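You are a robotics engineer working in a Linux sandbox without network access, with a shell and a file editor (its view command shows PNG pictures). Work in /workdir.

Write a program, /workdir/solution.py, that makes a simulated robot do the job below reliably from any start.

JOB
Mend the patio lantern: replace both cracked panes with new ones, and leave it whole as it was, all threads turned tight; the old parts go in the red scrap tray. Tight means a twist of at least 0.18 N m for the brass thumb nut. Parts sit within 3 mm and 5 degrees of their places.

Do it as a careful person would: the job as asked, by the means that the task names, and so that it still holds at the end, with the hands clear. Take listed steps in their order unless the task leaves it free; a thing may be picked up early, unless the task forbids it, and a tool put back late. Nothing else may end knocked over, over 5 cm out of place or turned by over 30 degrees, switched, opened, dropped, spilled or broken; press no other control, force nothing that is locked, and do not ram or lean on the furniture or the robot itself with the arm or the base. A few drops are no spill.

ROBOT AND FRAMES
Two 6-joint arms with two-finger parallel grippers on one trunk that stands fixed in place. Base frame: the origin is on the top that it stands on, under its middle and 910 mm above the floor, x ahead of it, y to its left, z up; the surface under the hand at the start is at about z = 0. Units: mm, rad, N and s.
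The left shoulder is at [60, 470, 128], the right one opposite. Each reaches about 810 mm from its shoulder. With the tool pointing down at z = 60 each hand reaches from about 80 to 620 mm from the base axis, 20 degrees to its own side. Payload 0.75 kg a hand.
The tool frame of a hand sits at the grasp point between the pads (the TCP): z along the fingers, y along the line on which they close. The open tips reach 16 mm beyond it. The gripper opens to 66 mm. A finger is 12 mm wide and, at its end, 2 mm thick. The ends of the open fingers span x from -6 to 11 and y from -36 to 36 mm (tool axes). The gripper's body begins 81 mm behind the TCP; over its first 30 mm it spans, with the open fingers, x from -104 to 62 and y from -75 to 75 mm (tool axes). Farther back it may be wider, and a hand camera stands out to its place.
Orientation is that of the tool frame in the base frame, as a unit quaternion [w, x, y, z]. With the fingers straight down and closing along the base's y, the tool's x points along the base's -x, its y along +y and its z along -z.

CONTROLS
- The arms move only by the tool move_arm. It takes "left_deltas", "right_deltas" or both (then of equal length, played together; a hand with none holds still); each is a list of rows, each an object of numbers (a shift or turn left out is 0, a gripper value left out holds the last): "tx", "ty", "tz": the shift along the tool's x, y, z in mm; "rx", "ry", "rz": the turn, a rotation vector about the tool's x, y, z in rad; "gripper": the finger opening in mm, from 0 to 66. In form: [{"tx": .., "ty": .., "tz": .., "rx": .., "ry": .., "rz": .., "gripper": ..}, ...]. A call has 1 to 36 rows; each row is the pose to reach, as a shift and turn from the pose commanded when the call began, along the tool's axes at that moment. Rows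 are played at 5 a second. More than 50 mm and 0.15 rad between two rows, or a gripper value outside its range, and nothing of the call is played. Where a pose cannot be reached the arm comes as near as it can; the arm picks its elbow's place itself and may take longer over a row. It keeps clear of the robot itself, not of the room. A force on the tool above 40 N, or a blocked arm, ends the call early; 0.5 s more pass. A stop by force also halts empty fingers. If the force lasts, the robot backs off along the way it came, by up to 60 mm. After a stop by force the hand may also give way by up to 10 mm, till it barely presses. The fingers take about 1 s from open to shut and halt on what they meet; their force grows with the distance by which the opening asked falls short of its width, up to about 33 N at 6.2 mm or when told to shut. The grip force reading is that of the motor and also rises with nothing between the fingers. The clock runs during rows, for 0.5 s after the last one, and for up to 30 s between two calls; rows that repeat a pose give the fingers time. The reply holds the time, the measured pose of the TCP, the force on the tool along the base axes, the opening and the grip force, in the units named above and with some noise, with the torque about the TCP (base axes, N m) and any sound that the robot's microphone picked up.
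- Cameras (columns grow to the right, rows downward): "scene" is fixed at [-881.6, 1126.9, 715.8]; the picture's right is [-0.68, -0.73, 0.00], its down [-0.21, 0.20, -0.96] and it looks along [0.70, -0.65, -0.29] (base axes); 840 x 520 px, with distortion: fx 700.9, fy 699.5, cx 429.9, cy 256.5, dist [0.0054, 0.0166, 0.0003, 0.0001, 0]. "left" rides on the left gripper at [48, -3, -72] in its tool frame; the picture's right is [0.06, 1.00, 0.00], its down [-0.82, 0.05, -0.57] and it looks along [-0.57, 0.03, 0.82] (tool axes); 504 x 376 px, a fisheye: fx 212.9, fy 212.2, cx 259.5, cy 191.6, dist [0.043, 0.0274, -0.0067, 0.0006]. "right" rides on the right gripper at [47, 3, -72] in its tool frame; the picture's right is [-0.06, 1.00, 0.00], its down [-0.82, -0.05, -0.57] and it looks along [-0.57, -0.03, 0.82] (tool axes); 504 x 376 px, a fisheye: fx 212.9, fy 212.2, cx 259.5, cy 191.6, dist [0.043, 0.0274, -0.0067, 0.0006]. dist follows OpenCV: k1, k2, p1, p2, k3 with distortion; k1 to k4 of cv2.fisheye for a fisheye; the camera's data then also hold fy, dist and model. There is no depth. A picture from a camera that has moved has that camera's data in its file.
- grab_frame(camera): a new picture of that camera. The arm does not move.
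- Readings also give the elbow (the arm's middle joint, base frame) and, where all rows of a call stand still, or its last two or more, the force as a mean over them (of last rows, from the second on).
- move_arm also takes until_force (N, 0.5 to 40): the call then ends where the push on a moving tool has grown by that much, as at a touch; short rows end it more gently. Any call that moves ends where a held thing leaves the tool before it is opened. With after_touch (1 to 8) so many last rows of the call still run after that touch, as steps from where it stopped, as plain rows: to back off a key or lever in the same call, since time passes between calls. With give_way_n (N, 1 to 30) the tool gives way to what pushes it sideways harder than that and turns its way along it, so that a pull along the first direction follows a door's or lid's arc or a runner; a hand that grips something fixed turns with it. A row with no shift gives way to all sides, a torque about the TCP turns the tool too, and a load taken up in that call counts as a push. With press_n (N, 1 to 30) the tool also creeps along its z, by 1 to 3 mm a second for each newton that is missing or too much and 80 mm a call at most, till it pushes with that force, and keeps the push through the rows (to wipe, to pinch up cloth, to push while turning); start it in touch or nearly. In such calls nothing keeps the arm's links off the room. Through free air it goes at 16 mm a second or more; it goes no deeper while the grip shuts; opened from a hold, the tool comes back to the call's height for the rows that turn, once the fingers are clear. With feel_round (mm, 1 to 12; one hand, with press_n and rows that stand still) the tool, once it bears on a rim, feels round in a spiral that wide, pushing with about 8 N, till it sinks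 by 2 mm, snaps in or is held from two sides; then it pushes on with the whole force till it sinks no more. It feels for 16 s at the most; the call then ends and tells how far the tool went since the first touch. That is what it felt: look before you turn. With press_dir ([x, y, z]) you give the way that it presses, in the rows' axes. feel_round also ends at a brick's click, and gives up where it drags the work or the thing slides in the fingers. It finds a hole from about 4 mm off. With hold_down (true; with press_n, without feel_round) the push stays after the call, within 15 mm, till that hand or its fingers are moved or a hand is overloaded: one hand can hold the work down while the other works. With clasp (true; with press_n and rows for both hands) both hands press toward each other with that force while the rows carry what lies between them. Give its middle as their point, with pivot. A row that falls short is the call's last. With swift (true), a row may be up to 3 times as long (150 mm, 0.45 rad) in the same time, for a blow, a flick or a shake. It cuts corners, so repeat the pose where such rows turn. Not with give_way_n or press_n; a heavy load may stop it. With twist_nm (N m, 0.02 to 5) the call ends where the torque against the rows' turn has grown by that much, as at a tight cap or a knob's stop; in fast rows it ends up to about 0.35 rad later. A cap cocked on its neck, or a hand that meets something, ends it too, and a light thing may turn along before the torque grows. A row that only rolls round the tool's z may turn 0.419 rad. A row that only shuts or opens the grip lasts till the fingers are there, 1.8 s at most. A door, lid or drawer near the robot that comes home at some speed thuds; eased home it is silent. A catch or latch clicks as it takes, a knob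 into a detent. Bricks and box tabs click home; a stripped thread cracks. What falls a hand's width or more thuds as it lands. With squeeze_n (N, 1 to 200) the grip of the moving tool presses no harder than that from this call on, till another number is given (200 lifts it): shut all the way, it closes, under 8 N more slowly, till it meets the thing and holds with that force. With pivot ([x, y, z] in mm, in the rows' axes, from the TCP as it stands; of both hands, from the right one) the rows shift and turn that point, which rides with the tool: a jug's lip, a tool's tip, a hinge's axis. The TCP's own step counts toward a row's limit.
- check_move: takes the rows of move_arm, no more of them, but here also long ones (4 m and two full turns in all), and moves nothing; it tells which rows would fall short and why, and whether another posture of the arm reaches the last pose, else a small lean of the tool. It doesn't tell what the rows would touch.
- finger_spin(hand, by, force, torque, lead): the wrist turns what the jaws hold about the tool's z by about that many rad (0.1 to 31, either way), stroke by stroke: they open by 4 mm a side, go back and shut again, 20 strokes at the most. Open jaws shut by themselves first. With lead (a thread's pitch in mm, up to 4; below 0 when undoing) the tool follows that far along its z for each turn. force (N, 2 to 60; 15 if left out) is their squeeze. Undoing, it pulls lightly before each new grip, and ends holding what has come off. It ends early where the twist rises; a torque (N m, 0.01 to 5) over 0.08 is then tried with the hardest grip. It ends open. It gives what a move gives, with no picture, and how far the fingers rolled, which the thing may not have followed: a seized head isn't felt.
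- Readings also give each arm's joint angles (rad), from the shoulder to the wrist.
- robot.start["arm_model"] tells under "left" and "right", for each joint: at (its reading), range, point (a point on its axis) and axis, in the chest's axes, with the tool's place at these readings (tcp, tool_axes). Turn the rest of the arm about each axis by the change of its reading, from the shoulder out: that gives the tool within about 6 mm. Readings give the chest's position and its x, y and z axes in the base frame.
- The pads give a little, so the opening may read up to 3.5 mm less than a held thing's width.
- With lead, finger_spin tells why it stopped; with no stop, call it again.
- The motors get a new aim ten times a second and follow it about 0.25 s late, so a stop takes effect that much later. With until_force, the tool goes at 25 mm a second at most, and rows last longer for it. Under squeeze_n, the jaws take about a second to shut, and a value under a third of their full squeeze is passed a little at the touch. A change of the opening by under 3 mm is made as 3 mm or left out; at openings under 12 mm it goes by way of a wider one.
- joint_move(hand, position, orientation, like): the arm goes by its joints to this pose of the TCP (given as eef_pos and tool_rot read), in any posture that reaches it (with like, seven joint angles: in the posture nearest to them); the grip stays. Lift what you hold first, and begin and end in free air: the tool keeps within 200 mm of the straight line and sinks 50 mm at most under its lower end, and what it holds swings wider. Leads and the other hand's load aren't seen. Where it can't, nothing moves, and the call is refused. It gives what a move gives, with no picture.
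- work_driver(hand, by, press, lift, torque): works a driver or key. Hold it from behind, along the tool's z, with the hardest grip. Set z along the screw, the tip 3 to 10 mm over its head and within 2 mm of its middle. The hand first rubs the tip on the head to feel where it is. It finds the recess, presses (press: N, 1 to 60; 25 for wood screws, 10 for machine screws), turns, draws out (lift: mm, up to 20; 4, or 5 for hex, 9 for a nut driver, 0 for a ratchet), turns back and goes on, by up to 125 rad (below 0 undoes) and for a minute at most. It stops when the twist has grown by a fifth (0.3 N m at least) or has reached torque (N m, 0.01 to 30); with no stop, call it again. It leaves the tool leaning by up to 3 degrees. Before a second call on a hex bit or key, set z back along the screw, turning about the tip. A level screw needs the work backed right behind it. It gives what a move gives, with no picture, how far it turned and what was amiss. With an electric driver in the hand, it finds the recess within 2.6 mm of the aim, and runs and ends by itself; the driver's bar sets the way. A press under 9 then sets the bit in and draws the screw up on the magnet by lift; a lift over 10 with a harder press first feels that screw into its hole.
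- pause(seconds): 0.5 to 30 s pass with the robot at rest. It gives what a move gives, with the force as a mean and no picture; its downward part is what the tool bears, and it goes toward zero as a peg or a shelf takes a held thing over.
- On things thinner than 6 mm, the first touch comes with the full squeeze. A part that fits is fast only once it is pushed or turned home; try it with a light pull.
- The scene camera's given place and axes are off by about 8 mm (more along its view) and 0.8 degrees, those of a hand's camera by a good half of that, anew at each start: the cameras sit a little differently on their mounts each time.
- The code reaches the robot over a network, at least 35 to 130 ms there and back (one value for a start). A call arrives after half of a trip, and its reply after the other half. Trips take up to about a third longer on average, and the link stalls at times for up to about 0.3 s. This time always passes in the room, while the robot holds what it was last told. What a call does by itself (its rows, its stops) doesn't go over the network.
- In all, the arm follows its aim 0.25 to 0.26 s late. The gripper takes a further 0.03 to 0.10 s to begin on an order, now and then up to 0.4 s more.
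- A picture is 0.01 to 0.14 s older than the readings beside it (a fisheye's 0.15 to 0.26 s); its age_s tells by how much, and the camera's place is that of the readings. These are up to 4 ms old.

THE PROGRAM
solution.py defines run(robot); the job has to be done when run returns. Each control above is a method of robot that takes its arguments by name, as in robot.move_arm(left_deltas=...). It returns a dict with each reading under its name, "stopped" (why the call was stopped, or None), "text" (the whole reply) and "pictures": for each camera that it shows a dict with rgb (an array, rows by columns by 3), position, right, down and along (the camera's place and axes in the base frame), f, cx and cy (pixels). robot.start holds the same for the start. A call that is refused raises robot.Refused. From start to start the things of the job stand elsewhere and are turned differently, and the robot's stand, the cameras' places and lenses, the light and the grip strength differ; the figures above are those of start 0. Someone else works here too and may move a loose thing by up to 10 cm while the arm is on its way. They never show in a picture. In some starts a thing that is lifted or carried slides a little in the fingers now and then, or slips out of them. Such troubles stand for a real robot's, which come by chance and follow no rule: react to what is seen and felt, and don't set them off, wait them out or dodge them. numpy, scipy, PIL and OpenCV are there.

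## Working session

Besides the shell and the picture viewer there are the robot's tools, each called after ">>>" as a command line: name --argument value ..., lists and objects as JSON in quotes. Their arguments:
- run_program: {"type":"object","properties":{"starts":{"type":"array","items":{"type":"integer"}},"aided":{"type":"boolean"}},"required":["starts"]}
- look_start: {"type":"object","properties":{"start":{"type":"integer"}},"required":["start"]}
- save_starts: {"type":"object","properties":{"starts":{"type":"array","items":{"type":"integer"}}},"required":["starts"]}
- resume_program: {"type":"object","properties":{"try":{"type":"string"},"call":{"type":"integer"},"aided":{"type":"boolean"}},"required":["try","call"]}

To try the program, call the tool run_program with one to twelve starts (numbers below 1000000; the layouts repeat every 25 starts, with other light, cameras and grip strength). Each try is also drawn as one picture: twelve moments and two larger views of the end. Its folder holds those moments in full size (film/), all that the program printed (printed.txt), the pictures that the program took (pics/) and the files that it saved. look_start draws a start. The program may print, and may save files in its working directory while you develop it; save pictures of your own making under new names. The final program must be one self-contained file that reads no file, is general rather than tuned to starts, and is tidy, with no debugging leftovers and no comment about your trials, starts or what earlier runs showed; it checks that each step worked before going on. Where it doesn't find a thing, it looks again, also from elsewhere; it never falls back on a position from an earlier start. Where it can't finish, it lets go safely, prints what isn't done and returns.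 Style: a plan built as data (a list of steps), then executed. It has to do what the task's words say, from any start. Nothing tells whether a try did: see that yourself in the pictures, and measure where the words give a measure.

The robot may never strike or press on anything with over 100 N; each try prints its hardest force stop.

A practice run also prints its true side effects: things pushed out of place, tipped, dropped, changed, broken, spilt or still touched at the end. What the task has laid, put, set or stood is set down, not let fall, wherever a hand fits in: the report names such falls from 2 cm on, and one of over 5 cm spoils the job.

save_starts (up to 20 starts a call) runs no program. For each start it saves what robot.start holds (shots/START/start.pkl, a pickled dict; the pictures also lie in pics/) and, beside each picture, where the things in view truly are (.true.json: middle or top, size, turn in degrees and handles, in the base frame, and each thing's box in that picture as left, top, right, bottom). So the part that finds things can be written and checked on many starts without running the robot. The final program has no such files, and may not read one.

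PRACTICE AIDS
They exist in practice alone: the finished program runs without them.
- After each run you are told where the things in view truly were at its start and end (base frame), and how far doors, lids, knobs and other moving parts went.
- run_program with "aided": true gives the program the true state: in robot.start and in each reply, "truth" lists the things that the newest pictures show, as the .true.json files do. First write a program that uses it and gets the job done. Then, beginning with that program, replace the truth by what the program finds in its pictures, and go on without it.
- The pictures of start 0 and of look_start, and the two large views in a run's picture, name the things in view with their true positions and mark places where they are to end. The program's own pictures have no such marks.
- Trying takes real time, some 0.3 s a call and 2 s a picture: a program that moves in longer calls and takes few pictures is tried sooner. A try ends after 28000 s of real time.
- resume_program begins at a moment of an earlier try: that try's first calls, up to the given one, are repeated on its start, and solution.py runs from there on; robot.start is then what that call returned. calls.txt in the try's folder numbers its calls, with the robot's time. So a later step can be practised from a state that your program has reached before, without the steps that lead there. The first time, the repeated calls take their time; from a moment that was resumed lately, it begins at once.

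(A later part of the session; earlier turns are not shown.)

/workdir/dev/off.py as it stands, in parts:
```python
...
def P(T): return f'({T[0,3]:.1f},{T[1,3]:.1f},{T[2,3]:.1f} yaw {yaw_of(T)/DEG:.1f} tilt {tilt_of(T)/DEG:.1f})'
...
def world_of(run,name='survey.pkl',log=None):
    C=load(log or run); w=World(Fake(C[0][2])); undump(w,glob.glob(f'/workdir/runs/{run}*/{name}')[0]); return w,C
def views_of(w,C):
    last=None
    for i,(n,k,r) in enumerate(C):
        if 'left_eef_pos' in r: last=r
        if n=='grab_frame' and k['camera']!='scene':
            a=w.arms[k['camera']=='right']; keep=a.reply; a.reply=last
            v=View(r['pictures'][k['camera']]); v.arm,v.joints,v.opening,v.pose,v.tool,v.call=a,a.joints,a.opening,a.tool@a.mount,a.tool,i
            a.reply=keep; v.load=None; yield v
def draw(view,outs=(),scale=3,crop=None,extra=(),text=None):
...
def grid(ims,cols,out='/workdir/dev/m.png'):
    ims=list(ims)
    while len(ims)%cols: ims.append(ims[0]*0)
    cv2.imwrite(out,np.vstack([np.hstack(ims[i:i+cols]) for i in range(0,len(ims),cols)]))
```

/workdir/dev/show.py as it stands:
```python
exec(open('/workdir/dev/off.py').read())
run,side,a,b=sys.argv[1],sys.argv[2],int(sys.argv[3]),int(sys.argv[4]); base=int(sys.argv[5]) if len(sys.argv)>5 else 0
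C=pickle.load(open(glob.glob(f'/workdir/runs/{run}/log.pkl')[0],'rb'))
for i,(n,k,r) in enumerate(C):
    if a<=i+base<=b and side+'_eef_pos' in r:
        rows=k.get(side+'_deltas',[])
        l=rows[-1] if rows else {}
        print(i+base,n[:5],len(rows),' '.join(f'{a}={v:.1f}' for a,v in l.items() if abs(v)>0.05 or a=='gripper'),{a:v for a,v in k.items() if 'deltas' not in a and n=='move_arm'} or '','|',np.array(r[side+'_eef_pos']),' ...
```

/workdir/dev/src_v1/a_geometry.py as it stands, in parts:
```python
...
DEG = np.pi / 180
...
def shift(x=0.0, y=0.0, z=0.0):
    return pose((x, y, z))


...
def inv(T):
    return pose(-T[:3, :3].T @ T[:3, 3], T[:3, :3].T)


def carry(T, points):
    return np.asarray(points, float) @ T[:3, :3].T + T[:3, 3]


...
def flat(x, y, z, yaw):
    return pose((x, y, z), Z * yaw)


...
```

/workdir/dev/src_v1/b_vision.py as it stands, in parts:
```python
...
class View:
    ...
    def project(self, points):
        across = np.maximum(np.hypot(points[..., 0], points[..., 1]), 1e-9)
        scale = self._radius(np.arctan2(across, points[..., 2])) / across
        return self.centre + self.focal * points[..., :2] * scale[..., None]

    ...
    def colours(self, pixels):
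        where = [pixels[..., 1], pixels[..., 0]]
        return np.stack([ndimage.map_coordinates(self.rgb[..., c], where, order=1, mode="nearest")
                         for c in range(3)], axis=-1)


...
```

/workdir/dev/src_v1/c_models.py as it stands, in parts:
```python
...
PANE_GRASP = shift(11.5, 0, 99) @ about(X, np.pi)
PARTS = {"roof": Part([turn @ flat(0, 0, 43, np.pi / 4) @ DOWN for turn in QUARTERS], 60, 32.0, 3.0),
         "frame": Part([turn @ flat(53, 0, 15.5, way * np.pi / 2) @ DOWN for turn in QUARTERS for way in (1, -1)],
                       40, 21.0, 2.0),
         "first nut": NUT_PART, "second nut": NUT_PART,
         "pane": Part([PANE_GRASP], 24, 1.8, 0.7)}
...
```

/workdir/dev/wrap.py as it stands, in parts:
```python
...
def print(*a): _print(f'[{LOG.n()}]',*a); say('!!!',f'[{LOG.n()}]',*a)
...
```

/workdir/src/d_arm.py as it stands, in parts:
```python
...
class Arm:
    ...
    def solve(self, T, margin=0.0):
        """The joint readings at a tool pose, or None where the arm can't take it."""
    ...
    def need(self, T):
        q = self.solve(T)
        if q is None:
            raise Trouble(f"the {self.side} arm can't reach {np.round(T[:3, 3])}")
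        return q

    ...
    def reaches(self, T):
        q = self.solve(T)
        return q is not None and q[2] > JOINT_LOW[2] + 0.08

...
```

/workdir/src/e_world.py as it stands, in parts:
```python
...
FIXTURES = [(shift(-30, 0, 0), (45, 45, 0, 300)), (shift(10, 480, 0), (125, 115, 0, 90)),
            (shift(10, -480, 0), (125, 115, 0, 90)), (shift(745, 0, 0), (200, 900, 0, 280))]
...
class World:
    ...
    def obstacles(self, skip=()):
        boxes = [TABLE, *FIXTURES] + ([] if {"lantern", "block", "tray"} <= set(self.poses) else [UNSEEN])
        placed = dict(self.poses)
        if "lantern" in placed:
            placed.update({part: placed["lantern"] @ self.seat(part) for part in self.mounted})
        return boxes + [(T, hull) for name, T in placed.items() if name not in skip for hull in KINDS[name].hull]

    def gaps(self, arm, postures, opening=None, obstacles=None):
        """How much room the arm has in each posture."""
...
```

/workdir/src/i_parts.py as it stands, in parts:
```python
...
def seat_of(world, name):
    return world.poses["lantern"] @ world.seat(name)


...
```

```bash
cd /workdir; sed -n '111,175p' runs/026_start4/out.txt | cut -c1-190; cat > dev/t30.py <<'E'
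exec(open('/workdir/dev/off.py').read())
import re
run=sys.argv[1]
w,C=world_of(run,'step9.pkl'); V={v.call:v for v in views_of(w,C)}; a=w.worker
calls=[int(m[1]) for l in open(f'/workdir/runs/{run}/out.txt') for m in [re.match(r'\[(\d+) t\d+\] measure_pane',l)] if m]
ims=[]
for c in calls[:4]:
    v=V[c]; T=inv(a.mount)@inv(PANE_GRASP)
    pts=np.array([(x,0,z) for x in (-46.5,46.5) for z in (0,113)]+[(x,0,113) for x in (-30,-15,0,15,30)])
    ims.append(draw(v,scale=2.2,crop=(170,60,340,376),extra=v.project(carry(T,pts)),text=c))
grid(ims,4)
E
python3 dev/t30.py 026_start4
```

```text
=== STEP 9 call 371 t 796: fit the first new pane
[374 t801] recognise right block (214.4,-246.9,0.5 yaw 89.3 tilt 0.2) q 0.98 n 56 <pane block [213.0, -245.0, 17.0] 90.0 0> 
[377 t807] approach right block at (189.2,-258.0,107.5 yaw 89.3 tilt 0.0) err [-0.38  0.68  0.27 -0.1   0.2   0.07] q [ 1.02 -0.27  2.27  0.03  1.15 -0.56] 
[378 t808] seize right pane F [-0.5  1.1  1. ] o 1.9 
[384 t822] pane_end 0.5 
[384 t822] pane_end -18.5 
[384 t822] measure_pane False 
[388 t829] descend True z 109.8 miss [-0.26  0.91 -0.15] bear 1.5 F [0.6 1.8 1.9] o 1.8 
[395 t836] descend False z 85.8 miss [-0.09  0.66 16.36] bear 7.9 F [0.1 2.6 8.4] o 1.8 
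[395 t836] touch_down 6.4 at (299.8,-8.8,6.3 yaw -180.0 tilt 0.3) 
[400 t845] seize right pane F [1.8 3.5 1.3] o 1.8 
[404 t852] pane_end 3.0 
[404 t852] pane_end -18.5 
[404 t852] measure_pane False 
[408 t859] descend True z 109.6 miss [-0.03  0.79  0.02] bear 1.1 F [ 1.  -0.5  1.1] o 1.8 
[414 t865] descend False z 85.6 miss [-0.34  0.33 17.62] bear 6.1 F [ 0.1 -1.2  5.9] o 1.8 
[414 t865] touch_down 7.6 at (299.1,-9.5,7.5 yaw -179.9 tilt 0.3) 
[418 t872] seize right pane F [0.7 2.3 0.7] o 1.8 
[422 t879] pane_end -10.0 
[422 t879] pane_end -18.5 
[422 t879] measure_pane False 
[426 t886] descend True z 111.1 miss [-0.31 -0.31 -0.59] bear 1.4 F [0.2 2.2 1.9] o 1.8 
[435 t895] descend False z 87.1 miss [ 0.05  0.83 14.31] bear 8.9 F [1.5 2.7 9.5] o 1.8 
[435 t895] touch_down 4.3 at (300.0,-8.5,4.3 yaw -179.9 tilt 0.3) 
[446 t911] seize right pane F [ 1.2  1.  -0.5] o 1.8 
[450 t918] pane_end -1.2 
[450 t918] pane_end -18.5 
[450 t918] measure_pane False 
!!! [450] fit the first new pane: the pane doesn't sit square in the hand
[454 t925] descend True z 109.9 miss [-0.3   1.05  0.12] bear 1.9 F [0.6 1.  2.2] o 1.8 
[462 t933] descend False z 85.9 miss [ 0.06  1.91 16.63] bear 11.9 F [ 0.1  2.2 12.3] o 1.9 
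[462 t933] touch_down 6.6 at (300.1,-7.1,6.6 yaw -180.0 tilt 0.6) 
[468 t942] seize right pane F [ 1.   2.1 -0.1] o 1.8 
[472 t948] pane_end -0.2 
[472 t948] pane_end -18.5 
[472 t948] measure_pane False 
[476 t956] descend True z 109.8 miss [-0.75  0.8  -1.34] bear 1.0 F [0.8 1.3 1.3] o 1.8 
[483 t962] descend False z 85.8 miss [-0.48  1.54 16.07] bear 7.9 F [0.1 2.7 8.4] o 1.8 
[483 t962] touch_down 6.1 at (299.4,-7.9,6.0 yaw -179.7 tilt 0.3) 
[487 t969] seize right pane F [1.  1.7 0. ] o 1.8 
[491 t976] pane_end 7.0 
[491 t976] pane_end -18.5 
[491 t976] measure_pane False 
[495 t983] descend True z 109.5 miss [ 0.29  1.45 -0.04] bear 2.4 F [-0.3  0.8  2.5] o 1.8 
[499 t987] descend False z 85.5 miss [ 0.26  1.58 19.66] bear 9.0 F [1.6 4.3 9.9] o 1.8 
[499 t987] touch_down 9.7 at (300.2,-7.9,9.6 yaw -180.0 tilt 0.3) 
[504 t995] seize right pane F [2.1 4.7 2.9] o 1.8 
[508 t1002] pane_end -9.5 
[508 t1002] pane_end -18.5 
[508 t1002] measure_pane False 
[512 t1009] descend True z 111.0 miss [-0.09  0.31 -1.37] bear 1.1 F [ 0.  -0.2  1.1] o 1.8 
[520 t1017] descend False z 87.0 miss [-0.32  0.46 13.03] bear 5.4 F [1.1 3.3 6.1] o 1.8 
[520 t1017] touch_down 3.0 at (299.8,-9.1,3.1 yaw -180.0 tilt 0.3) 
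[526 t1025] seize right pane F [-2.5 -5.2  0.2] o 1.8 
[530 t1032] pane_end 2.2 
[530 t1032] pane_end -18.5 
[530 t1032] measure_pane False 
!!! [530] fit the first new pane: the pane doesn't sit square in the hand
[534 t1039] descend True z 109.6 miss [-0.12  0.29 -0.63] bear 1.1 F [-0.4  1.6  1.4] o 1.8 
[540 t1045] descend False z 85.6 miss [ 0.45  1.92 18.16] bear 9.2 F [1.1 2.7 9.8] o 1.8 
[540 t1045] touch_down 8.2 at (300.4,-7.3,8.1 yaw -179.9 tilt 0.4) 
[545 t1053] seize right pane F [-0.5 -1.4 -0.3] o 1.8 
[549 t1060] pane_end -5.5 
[549 t1060] pane_end -18.5 
[549 t1060] measure_pane False 
```

View /workdir/dev/m.png

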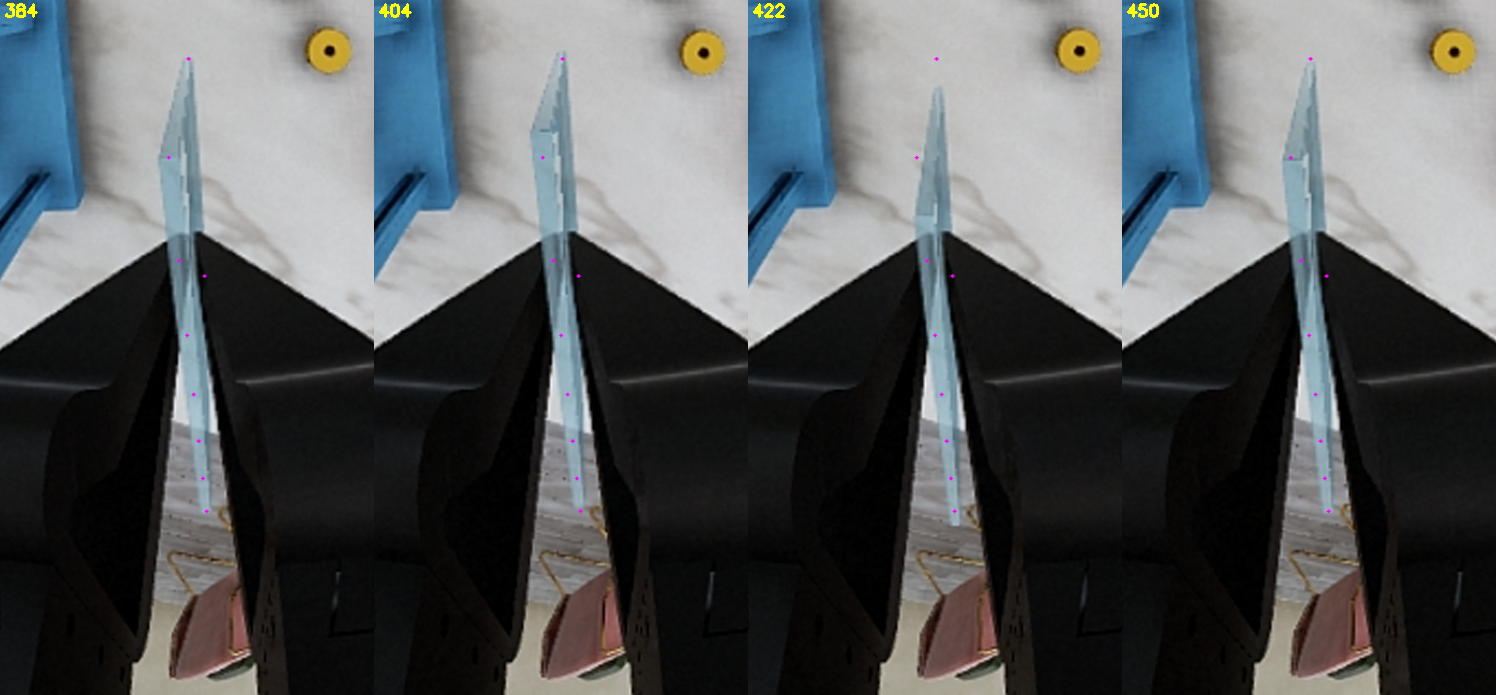

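```bash
cd /workdir; sed -n '104,175p' runs/026_start3/out.txt | cut -c1-200; python3 dev/t30.py 026_start3
```

```text
=== STEP 9 call 304 t 658: fit the first new pane
[309 t669] recognise left block (179.3,-113.4,0.5 yaw 62.4 tilt 0.2) q 0.98 n 83 <pane block [181.0, -114.0, 17.0] 63.0 0> 
[311 t674] approach left block at (162.4,-91.7,107.4 yaw -117.6 tilt 15.0) err [-0.14 -0.39  0.03 -0.06  0.26  0.1 ] q [-1.31  0.66  0.99 -0.22  1.32  0.69] 
[312 t675] seize left pane F [-1.1  2.6  0. ] o 1.9 
[317 t689] descend True z 113.3 miss [-0.56 -1.15  0.03] bear 2.8 F [-0.1 -0.2  2.8] o 1.9 
[326 t698] descend False z 89.3 miss [-0.53 -0.73 10.84] bear 9.1 F [0.2 1.6 9.1] o 1.9 
[326 t698] touch_down 0.8 at (149.2,229.0,0.9 yaw 89.8 tilt 0.2) 
[332 t708] seize left pane F [-0.5 -0.6  0.6] o 1.9 
[336 t714] pane_end 4.5 
[336 t714] pane_end 0.2 
[336 t714] measure_pane False 
[340 t721] descend True z 112.7 miss [-0.71 -1.79  0.59] bear 1.5 F [ 0.5 -0.7  1.6] o 1.9 
[346 t727] descend False z 88.7 miss [-0.46 -1.8  16.11] bear 8.7 F [-0.5  1.7  8.6] o 1.9 
[346 t727] touch_down 6.1 at (149.8,228.1,6.1 yaw 90.0 tilt 0.1) 
[353 t736] seize left pane F [ 0.5 -0.2  0. ] o 1.9 
[357 t743] pane_end -0.5 
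[357 t743] pane_end 0.2 
[357 t743] measure_pane True 
[362 t752] recognise left lantern (298.4,122.5,0.8 yaw 53.8 tilt 0.2) q 1.00 n 151 <patio lantern [297.0, 124.0, 85.0] 55.0 0> 
[378 t773] descend True z 139.9 miss [ 0.36 -1.55 -0.95] bear -1.1 F [ 5.9 -7.3  3.9] o 1.9 
[380 t775] descend True z 139.4 miss [-0.78 -1.98 -1.35] bear -1.5 F [ 4.7 -5.5  2.4] o 1.9 
[386 t781] descend True z 132.4 miss [-0.74 -1.35 -0.02] bear -0.8 F [ 5.5 -5.1  3.1] o 1.9 
[389 t785] descend True z 120.9 miss [ 0.06 -0.65 -0.81] bear 2.4 F [ 0.5 -0.5  2.7] o 1.9 
[395 t794] descend True z 36.9 miss [-0.35 -0.72  0.21] bear 1.7 F [ 0.3 -0.2  1.8] o 1.9 
[403 t802] descend False z 22.9 miss [ 0.01 -1.17  4.63] bear 10.9 F [ 2.3 -2.7 11.8] o 1.9 
=== STEP 10 call 406 t 808: fit the second new pane
[410 t814] recognise left block (179.8,-114.2,0.1 yaw 62.3 tilt 0.4) q 0.82 n 137 <pane block [181.0, -114.0, 17.0] 63.0 0> 
[414 t821] approach left block at (207.4,-115.9,107.0 yaw -117.7 tilt 20.0) err [-0.3  -0.09  0.55 -0.02  0.03  0.12] q [-1.22  0.79  0.79 -0.31  1.36  0.78] 
[415 t823] seize left pane F [ 4.1 -9.4  3.7] o 1.9 
[422 t841] descend True z 112.6 miss [-0.85 -0.96 -0.3 ] bear 2.7 F [-0.6  0.1  2.7] o 1.9 
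[431 t850] descend False z 88.6 miss [-1.   -1.42 10.48] bear 8.9 F [ 0.2 -0.6  8.9] o 1.9 
[431 t850] touch_down 0.5 at (149.4,228.4,0.5 yaw 89.8 tilt 0.3) 
[437 t861] seize left pane F [-0.1  0.2  0.1] o 1.9 
[441 t868] pane_end -0.2 
[441 t868] pane_end 0.2 
[441 t868] measure_pane True 
[446 t876] recognise left lantern (299.8,122.5,1.2 yaw 53.9 tilt 0.3) q 1.00 n 123 <patio lantern [297.0, 124.0, 85.0] 55.0 0> 
[462 t896] descend True z 140.1 miss [-0.55 -0.43 -0.27] bear -0.5 F [ 3.2 -3.4  2. ] o 1.9 
[464 t898] descend True z 139.6 miss [ 0.26 -0.42  0.54] bear 0.2 F [ 4.6 -4.2  3.5] o 1.9 
[470 t904] descend True z 132.6 miss [-0.1  -0.24  0.74] bear 1.3 F [ 1.5 -2.8  2.9] o 1.9 
[473 t908] descend True z 121.1 miss [-0.99 -0.12  0.33] bear -0.4 F [-4.1  3.9 -3.1] o 1.9 
[479 t916] descend True z 37.1 miss [ 0.15 -0.75 -0.16] bear 1.1 F [ 0.8 -1.5  1.5] o 1.9 
[487 t924] descend False z 23.1 miss [ 0.25 -0.84  3.24] bear 11.4 F [ 2.4 -1.2 12. ] o 1.9 
=== STEP 11 call 490 t 931: put back the frame
[493 t939] recognise left frame (229.4,709.8,-0.9 yaw -150.2 tilt 0.2) q 1.00 n 273 <lantern frame [221.0, 708.0, 5.0] -150.0 0> 
[495 t944] approach left frame at (183.4,683.4,15.3 yaw 119.8 tilt 0.0) err [-0.55  0.27  0.08  0.06  0.04  0.06] q [ 1.08 -0.07  2.45 -0.05  0.8  -1.1 ] 
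[496 t946] seize left frame F [1.6 1.5 1. ] o 21.5 
[504 t968] recognise left lantern NONE<patio lantern [297.0, 124.0, 85.0] 55.0 0> (1.0s)
   # 505 move_arm ['stopped in row 4 (left hand): the held thing left the tool; the commanded pose is now the measured one']
!!! [505] put back the frame: the frame has slipped out of the fingers
!!! [506] put back the frame: the frame has slipped out of the fingers
!!! [507] put back the frame: the frame has slipped out of the fingers
!!! [507] GAVE UP at 11
```

View /workdir/dev/m.png

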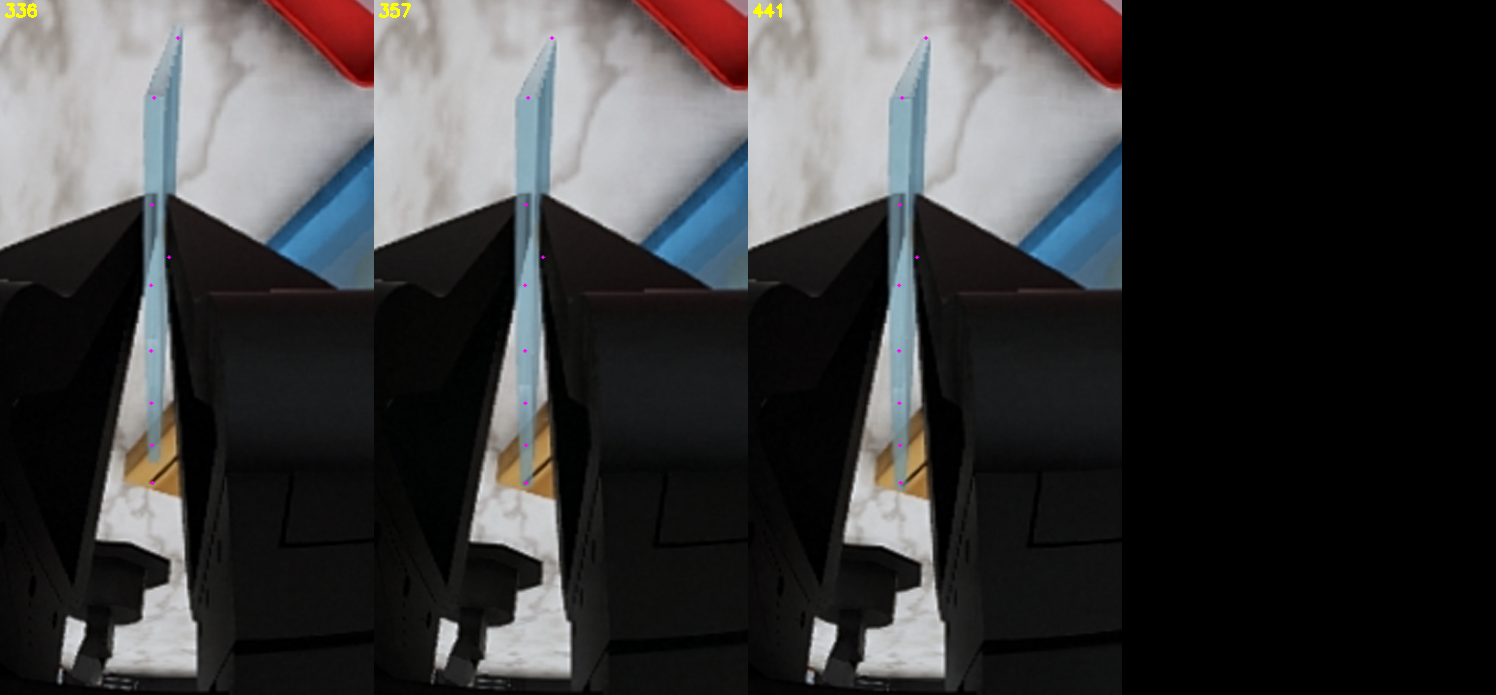

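```bash
cd /workdir; ls runs/026_start3 runs/026_start3/film; ls runs/026_start3/pics | tail -8; python3 dev/show.py 026_start3 left 495 508 | cut -c1-200; sed -n '/STEP 11/,$p' runs/026_start7/out.txt | cut -c1-200; cat dev/mont.py
```

```text
runs/026_start3:
calls.txt
film
film.png
log.pkl
out.txt
pics
printed.txt
solution.py
step0.pkl
step1.pkl
step10.pkl
step11.pkl
step2.pkl
step3.pkl
step4.pkl
step5.pkl
step6.pkl
step7.pkl
step8.pkl
step9.pkl

runs/026_start3/film:
00_0s.png
01_41s.png
02_66s.png
03_112s.png
04_183s.png
05_231s.png
06_323s.png
07_405s.png
08_563s.png
09_770s.png
10_857s.png
11_972s.png
491_left.json
491_left.png
496_left.json
496_left.png
544_left.json
544_left.png
556_left.json
556_left.png
495 move_ 4 ty=-0.2 tz=-0.1  | [180.5 678.4  16.5] F [ 0.5  1.3 -0.1] Tz 0.07 o 40.0 0.1
496 move_ 2 gripper=0.0 {'squeeze_n': 200} | [181.3 677.9  16.8] F [1.6 1.5 1. ] Tz -0.02 o 21.5 32.9
497 move_ 13 tx=3.4 ty=-0.9 tz=-51.2  | [181.6 676.7  66.6] F [ 0.1 -0.3 -2.3] Tz 0.01 o 21.5 33.2
498 move_ 6 tx=3.0 ty=0.7 tz=-45.0  | [180.6 674.9 111.4] F [-1.5 -1.9 -1.8] Tz 0.0 o 21.5 33.1
499 move_ 15 tx=-12.4 ty=-32.6 tz=-259.5 ry=-0.1  | [192.5 718.  368.4] F [-0.9 -0.3 -3. ] Tz 0.0 o 21.5 33.4
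500 move_ 33 tx=400.9 ty=208.4 tz=-8.9 rz=2.7  | [251.5 266.7 373.3] F [-1.1  1.1 -2.2] Tz -0.01 o 21.5 32.8
501 move_ 10 tx=-109.5 ty=-42.0 tz=119.5  | [325.8 170.5 248. ] F [ 1.  -0.6 -2.4] Tz 0.03 o 21.5 33.2
502 move_ 6 tx=-2.2 ty=1.7 tz=44.9  | [326.7 171.1 202.1] F [ 1.4 -1.6 -2.2] Tz 0.01 o 21.5 33.1
503 pause 0   | [326.7 171.1 202.2] F [ 2.1 -1.  -2.1] Tz 0.02 o 21.5 33.4
505 move_ 9 tx=41.9 ty=-60.2 tz=-97.0 ry=-0.2 rz=-0.1  | [294.6 152.2 261.1] F [0.9 0.7 0.4] Tz -0.04 o 0.0 25.2
506 joint 0   | [294.8 152.2 261.1] F [ 1.4 -0.6  0.4] Tz 0.02 o 0.0 25.7
507 joint 0   | [294.8 152.2 261.1] F [-0.8  1.  -0.7] Tz -0.03 o 0.0 26.0
=== STEP 11 call 490 t 936: put back the frame
[497 t950] recognise left frame (399.5,499.5,-0.5 yaw -89.8 tilt 0.3) q 1.00 n 272 <lantern frame [394.0, 501.0, 5.0] 91.0 0> 
[501 t959] approach left frame at (399.3,552.5,15.8 yaw 0.2 tilt 0.0) err [-0.02  0.   -1.46 -0.06 -0.   -0.01] q [0.24 0.2  2.07 0.01 0.89 0.24] 
!!! [502] put back the frame: the fingers have missed the frame
[507 t967] recognise left frame (449.3,414.4,-2.1 yaw -96.8 tilt 0.1) q 1.00 n 137 <lantern frame [444.0, 418.0, 5.0] 84.0 0> 
[514 t984] recognise left frame (449.4,415.0,0.5 yaw -96.5 tilt 0.4) q 1.00 n 274 <lantern frame [444.0, 418.0, 5.0] 84.0 0> 
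[517 t991] approach left frame at (396.7,421.0,15.8 yaw -96.5 tilt 0.0) err [-0.25  0.46 -0.9  -0.22 -0.05  0.03] q [-0.14  0.18  2.11  0.    0.88  1.55] (1.6s)
[518 t993] seize left frame F [ 2.7 -0.9 -0.3] o 21.3 
[523 t1004] recognise left lantern NONE<patio lantern [203.0, 129.0, 85.0] 36.0 0> 
[526 t1009] recognise left lantern (205.9,126.2,0.6 yaw -144.0 tilt 0.4) q 0.81 n 50 <patio lantern [203.0, 129.0, 85.0] 36.0 0> 
[529 t1013] recognise left lantern NONE<patio lantern [203.0, 129.0, 85.0] 36.0 0> 
[532 t1018] recognise left lantern (206.1,127.1,-0.6 yaw -144.2 tilt 0.2) q 0.98 n 52 <patio lantern [203.0, 129.0, 85.0] 36.0 0> 
[535 t1021] recognise left lantern NONE<patio lantern [203.0, 129.0, 85.0] 36.0 0> 
[538 t1026] recognise left lantern (205.5,126.4,-1.1 yaw -144.2 tilt 0.3) q 0.95 n 55 <patio lantern [203.0, 129.0, 85.0] 36.0 0> 
[541 t1030] recognise left lantern NONE<patio lantern [203.0, 129.0, 85.0] 36.0 0> 
[544 t1035] recognise left lantern (205.5,125.9,-1.7 yaw -144.1 tilt 0.4) q 0.94 n 51 <patio lantern [203.0, 129.0, 85.0] 36.0 0> 
!!! [544] put back the frame: the lantern doesn't stay in one place
[547 t1039] recognise left lantern NONE<patio lantern [203.0, 129.0, 85.0] 36.0 0> (1.2s)
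[550 t1044] recognise left lantern (205.5,126.5,-0.6 yaw -144.1 tilt 0.3) q 0.92 n 55 <patio lantern [203.0, 129.0, 85.0] 36.0 0> 
[553 t1048] recognise left lantern NONE<patio lantern [203.0, 129.0, 85.0] 36.0 0> 
[556 t1053] recognise left lantern (206.0,126.5,-1.2 yaw -144.1 tilt 0.3) q 0.86 n 52 <patio lantern [203.0, 129.0, 85.0] 36.0 0> 
[559 t1057] recognise left lantern NONE<patio lantern [203.0, 129.0, 85.0] 36.0 0> 
[562 t1062] recognise left lantern (205.7,126.1,-1.6 yaw -144.1 tilt 0.3) q 0.81 n 49 <patio lantern [203.0, 129.0, 85.0] 36.0 0> 
[565 t1066] recognise left lantern NONE<patio lantern [203.0, 129.0, 85.0] 36.0 0> 
[568 t1070] recognise left lantern (206.0,126.4,-2.3 yaw -144.0 tilt 0.4) q 0.96 n 53 <patio lantern [203.0, 129.0, 85.0] 36.0 0> 
!!! [568] put back the frame: the lantern doesn't stay in one place
!!! [568] GAVE UP at 11
import sys,cv2,numpy as np,os
def mont(files,out,cols=3,scale=1.3):
    ims=[]
    for f in files:
        im=cv2.imread(f) if isinstance(f,str) else f
        im=cv2.resize(im,(int(504*scale),int(376*scale)),interpolation=cv2.INTER_CUBIC if im.shape[1]<504*scale else cv2.INTER_AREA)
        if isinstance(f,str): cv2.putText(im,os.path.basename(f)[:-4],(4,16),0,0.55,(0,255,255),2)
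        ims.append(im)
    while len(ims)%cols: ims.append(ims[0]*0)
    cv2.imwrite(out,np.vstack([np.hstack(ims[i:i+cols]) for i in range(0,len(ims),cols)]))
if __name__=='__main__':
    mont(sys.argv[3:],'/workdir/dev/m.png',int(sys.argv[1]),float(sys.argv[2]))
```

```bash
cd /workdir; cat > dev/t31.py <<'E'
exec(open('/workdir/dev/off.py').read())
import re
ims=[]
for run in ('026_start3','026_start7','026_start5','026_start8','026_start18'):
    w,C=world_of(run,'step11.pkl'); V={v.call:v for v in views_of(w,C)}; a=w.worker
    txt=open(f'/workdir/runs/{run}/out.txt').read().split('STEP 11')[1].split('=== ')[0]
    calls=[int(m[1]) for m in re.finditer(r'\[(\d+) t\d+\] recognise \w+ lantern',txt)]
    print(run,[l[:110] for l in txt.split('\n') if 'lantern' in l][:1])
    for c in calls[:2 if run.endswith('7') else 1]:
        ims.append(draw(V[c],scale=1.2,text=f'{run} {c}'))
grid(ims,3)
E
python3 dev/t31.py
```

```text
026_start3 ['[493 t939] recognise left frame (229.4,709.8,-0.9 yaw -150.2 tilt 0.2) q 1.00 n 273 <lantern frame [221.0, 708']
026_start7 ['[497 t950] recognise left frame (399.5,499.5,-0.5 yaw -89.8 tilt 0.3) q 1.00 n 272 <lantern frame [394.0, 501.']
026_start5 ['[672 t1302] recognise right frame (310.6,-560.5,1.7 yaw -149.8 tilt 0.4) q 0.98 n 279 <lantern frame [308.0, -']
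026_start8 ['[490 t1049] recognise right frame (440.6,-159.0,1.3 yaw 89.7 tilt 0.3) q 0.99 n 272 <lantern frame [441.0, -15']
026_start18 ['[474 t899] recognise left frame (409.4,429.8,-0.3 yaw 119.9 tilt 0.5) q 1.00 n 284 <lantern frame [419.0, 424.']
```

View /workdir/dev/m.png

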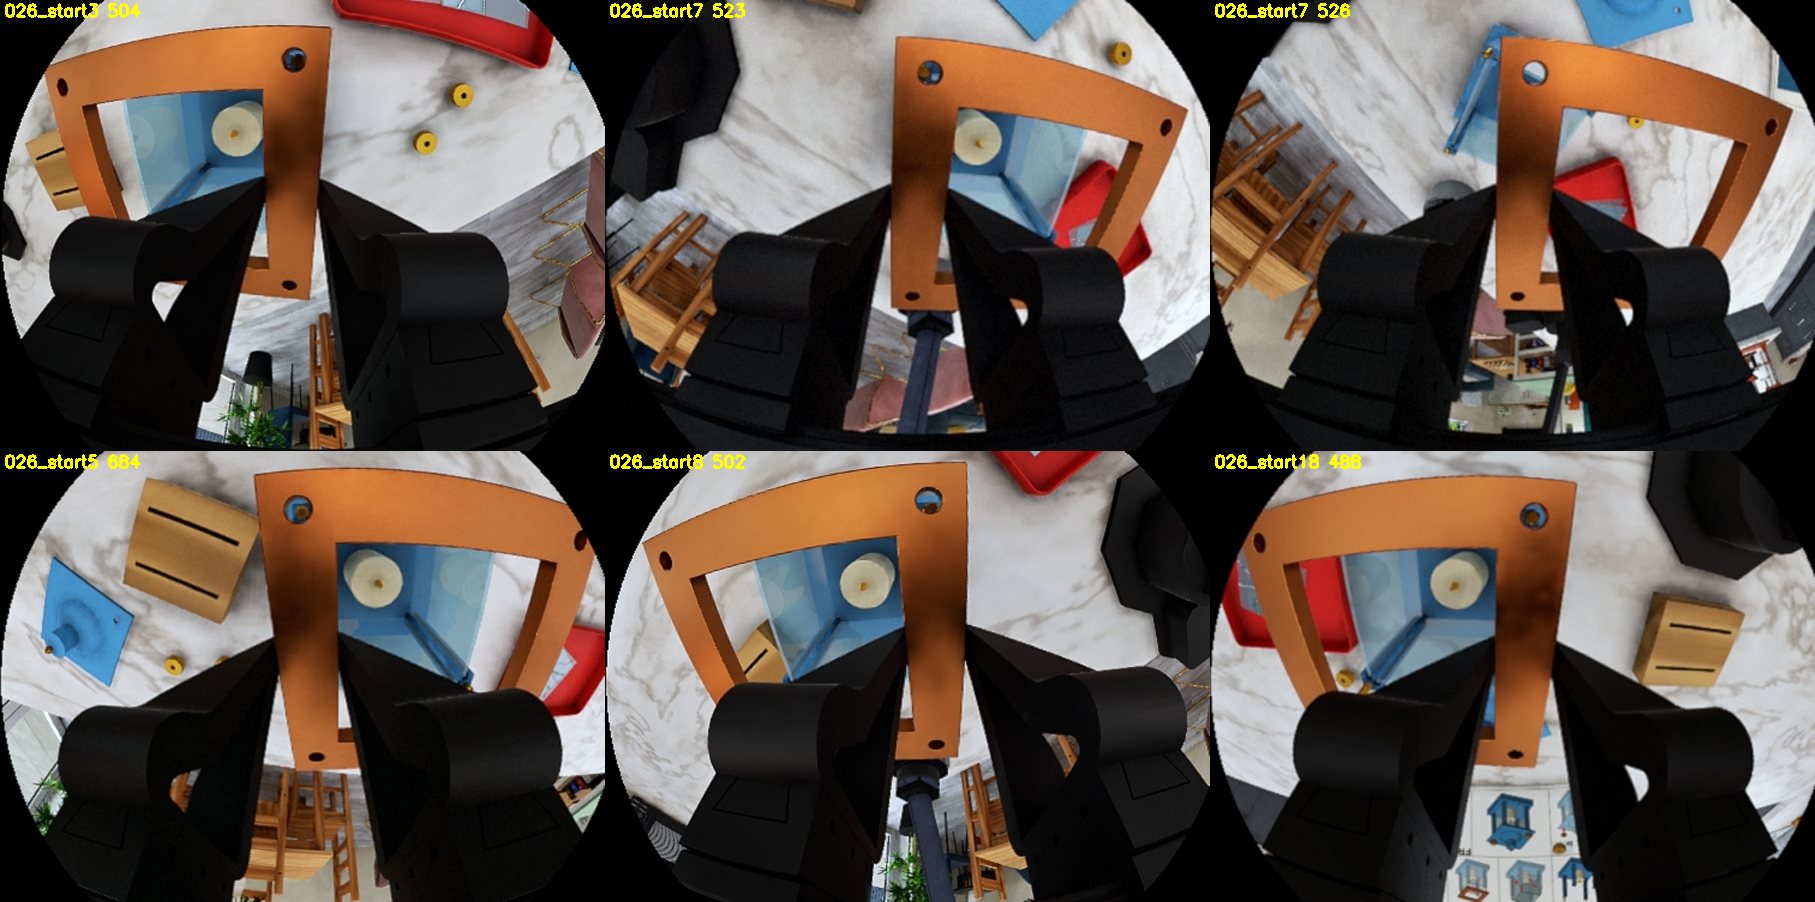

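```bash
cd /workdir; cat > dev/t32.py <<'E'
exec(open('/workdir/dev/off.py').read())
import re
rows=[]; data=[]
for d in sorted(glob.glob('/workdir/runs/02[56]_*')):
    run=d.split('/')[-1]
    calls=[int(m[1]) for l in open(f'{d}/out.txt') for m in [re.match(r'\[(\d+) t\d+\] measure_pane',l)] if m]
    if not calls: continue
    w,C=world_of(run,'step9.pkl'); V={v.call:v for v in views_of(w,C)}; a=w.worker
    for c in calls[:4 if run=='026_start4' else 2 if run=='026_start3' else 1]:
        v=V[c]; T=inv(a.mount)@inv(PANE_GRASP)
        xs=np.arange(28,64,0.125); ys=np.arange(-5,5,0.125)
        pts=np.array([[(x,y,113) for x in xs] for y in ys])
        im=np.clip(v.colours(v.project(carry(T,pts)))[...,::-1]*190,0,255).astype(np.uint8)
        im=cv2.resize(im,None,fx=1.6,fy=1.6); x0=int((46.5-28)/0.125*1.6); im[:10,x0]=(0,0,255); im[-10:,x0]=(0,0,255)
        cv2.putText(im,f'{run} {c} {a.side}',(2,12),0,0.45,(0,0,0),1); rows.append(im)
grid(rows,3)
E
python3 dev/t32.py
cat > dev/t33.py <<'E'
exec(open('/workdir/dev/off.py').read())
w,C=world_of('026_start18','step12.pkl'); a=w.worker; print(a.side,{n:P(T) for n,T in w.poses.items()})
for G in PARTS['roof'].grasps:
    T=w.poses['roof']
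    print([a.reaches(shift(z=r)@Pp@G) for Pp in (T,seat_of(w,'roof')) for r in (0,28)],[ (round(w.gaps(a,[a.need(T@G)],60,[o])[0])) for o in w.obstacles(('roof',))[1:]] if a.solve(T@G) is not None else None)
E
python3 dev/t33.py; grep -n "roof" runs/026_start18/out.txt | cut -c1-170
```

```text
left {'lantern': '(190.4,200.6,1.9 yaw 90.8 tilt 0.0)', 'block': '(243.5,468.0,-0.5 yaw 92.8 tilt 0.0)', 'tray': '(199.8,-65.3,-1.2 yaw 88.5 tilt 0.0)', 'first nut': '(339.3,10.4,1.6 yaw -59.8 tilt 0.0)', 'second nut': '(389.1,60.5,2.1 yaw -30.1 tilt 0.0)', 'roof': '(399.7,219.1,1.3 yaw 119.9 tilt 0.0)'}
[np.True_, np.True_, np.True_, np.True_] [301, 196, 560, 69, 102, 36, 141, 120, 149, 148, 100, 29]
[np.True_, np.True_, np.True_, np.True_] [306, 225, 533, 60, 93, 56, 162, 148, 136, 149, 117, 49]
[np.True_, np.True_, np.True_, np.True_] [332, 232, 563, 29, 107, 76, 161, 149, 149, 148, 100, 69]
[np.True_, np.True_, np.True_, np.True_] [331, 225, 569, 49, 93, 67, 139, 121, 157, 159, 116, 60]
86:=== STEP 5 call 232 t 487: take off the roof
89:[238 t498] seize left roof F [ 0.4 -1.   0.7] o 33.1 
90:[246 t515] measure_load roof in hand [   0.34    0.21   41.91    0.31   -0.24 -134.97] 
94:[259 t532] recognise left roof (399.7,219.1,1.4 yaw 119.9 tilt 0.1) q 1.00 n 199 <lantern roof [407.0, 213.0, 36.0] -61.0 0> 
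157:=== STEP 12 call 525 t 972: put back the roof
159:[532 t983] recognise left roof (455.9,242.1,1.7 yaw 119.6 tilt 0.0) q 1.00 n 168 <lantern roof [463.0, 236.0, 36.0] -61.0 0> 
160:!!! [532] put back the roof: there is no grasp for the roof
162:!!! [536] put back the roof: there is no grasp for the roof
164:!!! [539] put back the roof: there is no grasp for the roof
```

View /workdir/dev/m.png

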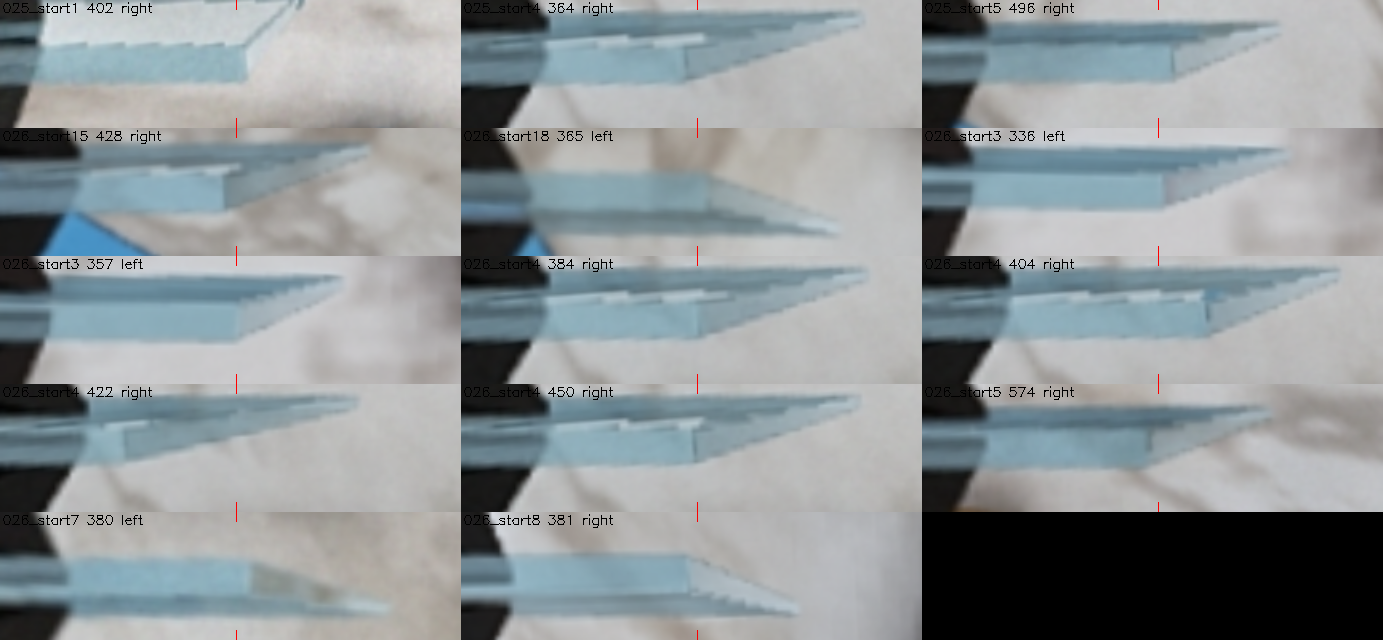

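```bash
cd /workdir; cat > dev/t33.py <<'E'
exec(open('/workdir/dev/off.py').read())
w,C=world_of('026_start18','step12.pkl'); a=w.worker
w.poses['roof']=flat(455.9,242.1,1.3,119.6*DEG)
for G in PARTS['roof'].grasps:
    T=w.poses['roof']; S=seat_of(w,'roof')
    print([bool(a.reaches(shift(z=r)@Pp@G)) for Pp in (T,S) for r in (0,28)],[ (round(w.gaps(a,[a.need(T@G)],60,[o])[0])) for o in w.obstacles(('roof',))[1:]] if a.solve(T@G) is not None else None, a.solve(S@G), w.gaps(a,[a.need(S@G)],60,FIXTURES))
E
python3 dev/t33.py; sed -n '/STEP 2 /,/STEP 3 /p' runs/026_start5/out.txt | grep -v approach | cut -c1-150 | grep "plan_walk\|pivot\|!!!"; sed -n '/STEP 2 /,/STEP 3 /p' runs/026_start1/out.txt | cut -c1-150| grep "plan_walk\|pivot\|!!!"
```

```text
[False, False, True, True] None [-1.11 -0.19  1.87 -0.05  1.41  2.85] [158.82]
[True, True, True, True] [357, 249, 575, 4, 143, 112, 172, 165, 170, 176, 135, 105] [-1.11 -0.19  1.87 -0.05  1.41  1.28] [130.35]
[True, True, True, True] [357, 249, 606, -28, 152, 132, 177, 172, 196, 189, 131, 125] [-1.11 -0.19  1.87 -0.05  1.41 -0.29] [158.83]
[True, True, True, True] [357, 249, 615, -7, 143, 123, 159, 151, 203, 196, 143, 116] [-1.11 -0.19  1.87 -0.05  1.41 -1.86] [160.58]
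[74 t171] plan_walk [6, 19, 13, 13] 
[74 t171] plan_walk [6, 19, 13, 13] 
[91 t204] pivot [-68.  68.   0.] -36 -> (251.2,36.2,0.4 yaw -12.4 tilt 0.0) 
[91 t204] plan_walk [18, 12, 3] 
[108 t234] pivot [ 68. -68.   0.] -36 -> (303.9,44.9,0.6 yaw -48.0 tilt 0.0) 
[108 t234] plan_walk [19, 12, 4] 
[126 t264] pivot [ 68. -68.   0.] -24 -> (338.3,31.3,0.7 yaw -72.7 tilt 0.0) 
[126 t264] plan_walk [2, 13, 5] 
[140 t291] pivot [68. 68.  0.] -12 -> (351.7,45.3,1.0 yaw -83.3 tilt 0.0) 
[140 t291] plan_walk [12, 9, 4] 
[158 t324] pivot [-68. -68.   0.] -36 -> (303.7,19.9,0.7 yaw -118.8 tilt 0.0) 
[158 t324] plan_walk [2, 9, 5] 
[176 t355] pivot [68. 68.  0.] -12 -> (322.8,20.9,0.8 yaw -131.4 tilt 0.0) 
[176 t355] plan_walk [9, 5] 
[191 t382] pivot [-68.  68.   0.] 12 -> (330.7,4.1,0.8 yaw -118.9 tilt 0.0) 
[191 t382] plan_walk [21, 5] 
[208 t411] pivot [ 68. -68.   0.] 12 -> (320.4,17.6,0.7 yaw -107.6 tilt 0.0) 
[208 t411] plan_walk [13, 9, 15, 4] 
[225 t443] pivot [-68. -68.   0.] -24 -> (283.0,11.6,0.8 yaw -132.9 tilt 0.0) 
[225 t443] plan_walk [4, 10] 
[241 t470] pivot [68. 68.  0.] 24 -> (249.1,-5.6,0.7 yaw -110.2 tilt 0.0) 
[241 t470] plan_walk [5, 16, 18] 
[264 t511] pivot [68. 68.  0.] 36 -> (213.9,-49.4,0.3 yaw -72.6 tilt 0.0) 
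[264 t511] plan_walk [0, 10] 
[283 t551] pivot [68. 68.  0.] -36 -> (254.2,-13.0,0.7 yaw -109.6 tilt 0.0) 
[283 t551] plan_walk [21, 10] 
[297 t576] pivot [ 68. -68.   0.] 12 -> (242.5,0.5,0.6 yaw -97.9 tilt 0.0) 
[297 t576] plan_walk [10] 
[313 t604] pivot [-68.  68.   0.] 24 -> (273.3,-19.8,0.7 yaw -74.8 tilt 0.0) 
!!! [313] walk the lantern within reach: the lantern doesn't get to its place
[314 t608] plan_walk [] 
[314 t608] plan_walk [] 
[74 t171] plan_walk [8, 12, 7, 14] 
[74 t171] plan_walk [8, 12, 7, 14] 
[89 t204] pivot [-68.  68.   0.] -12 -> (165.8,-20.9,1.4 yaw 71.9 tilt 0.0) 
[89 t204] plan_walk [12, 7, 14] 
[106 t234] pivot [-68. -68.   0.] -36 -> (220.0,-17.8,1.3 yaw 35.0 tilt 0.0) 
[106 t234] plan_walk [13, 18, 12] 
[124 t274] pivot [-68. -68.   0.] -24 -> (251.7,-35.6,0.9 yaw 10.6 tilt 0.0) 
[124 t274] plan_walk [19, 12] 
[141 t305] pivot [ 68. -68.   0.] -24 -> (280.7,-13.6,0.9 yaw -13.7 tilt 0.0) 
[141 t305] plan_walk [7, 18] 
[158 t336] pivot [-68.  68.   0.] -24 -> (245.4,-20.7,1.0 yaw -37.7 tilt 0.0) 
[158 t336] plan_walk [18] 
[176 t368] pivot [ 68. -68.   0.] -36 -> (296.2,-36.2,1.0 yaw -72.9 tilt 0.0) 
[176 t368] plan_walk [] 
```

```bash
cd /workdir; cat dev/t24.py; rm -rf dev/src_v2; cp -r src dev/src_v2; tail -5 runs/026_start3/calls.txt | cut -c1-300; python3 dev/mont.py 2 1.6 runs/026_start3/film/11_972s.png runs/026_start3/film/10_857s.png
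```

```text
exec(open('/workdir/dev/t21.py').read().split("if __name__")[0])
for s in range(25):
    w=layout(s); t=time.time(); L0=w.poses['lantern']; costs={}
    for a in w.arms:
        picks=[block_grasp(w,a,w.poses['block'],k,('lantern',*SEATS)) for k in (0,1)]
        r=plan_walk(w,out_of_reach(w,a)) if all(T is not None for T in picks) else None
        if r is not None: costs[a]=(len(r)+max(lean_of([T]) for T in picks)/10/DEG,r)
    a=min(costs,key=lambda a:costs[a][0]); L=L0
    for i in costs[a][1]: L=apply(L,i)
    w.poses['lantern']=L; out=[]
    try:
        for n in ('first nut','second nut','roof','frame'):
            G=NUT_PART.grasps[0] if 'nut' in n else inv(seat_of(w,n))@part_grasp(w,a,n,seat_of(w,n))
            w.mounted.remove(n); a.load=as_load(n,inv(G)); T=free_place(w,a); w.poses[n]=T@a.load.pose; a.load=None; out.append(w.poses[n][:2,3].round())
        ok=[block_grasp(w,a,w.poses['block'],k) is not None for k in (0,1)]; w.cracked={1}
        lay=[tray_laying(w,b) is not None for b in (a,w.other(a))]
        a.load=as_load('pane',inv(PANE_GRASP)); out.append((free_place(w,a)@a.load.pose)[:2,3].round()); a.load=None
        for n in ('frame','roof','first nut','second nut'):
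            part_grasp(w,a,n,w.poses[n]); del w.poses[n]; w.mounted.add(n)
        w.home=L0; at,turn=planar(L0)
        back=plan_walk(w,lambda place, heading, spare: np.maximum(np.abs(place - at) - 22 + spare, 0)+ 100 * np.maximum(np.abs(np.angle(heading / turn)) - (13 - spare / 2) * DEG, 0))
        print(s,a.side,len(costs[a][1]),None if back is None else len(back),L[:2,3].round(),*out,ok,lay,round(time.time()-t,1))
    except Trouble as e: print(s,a.side,out,'TROUBLE',e)
503 967.5 s pause
504 967.6 s grab_frame
505 970.7 s move_arm
506 971.5 s joint_move
507 972.4 s joint_move
```

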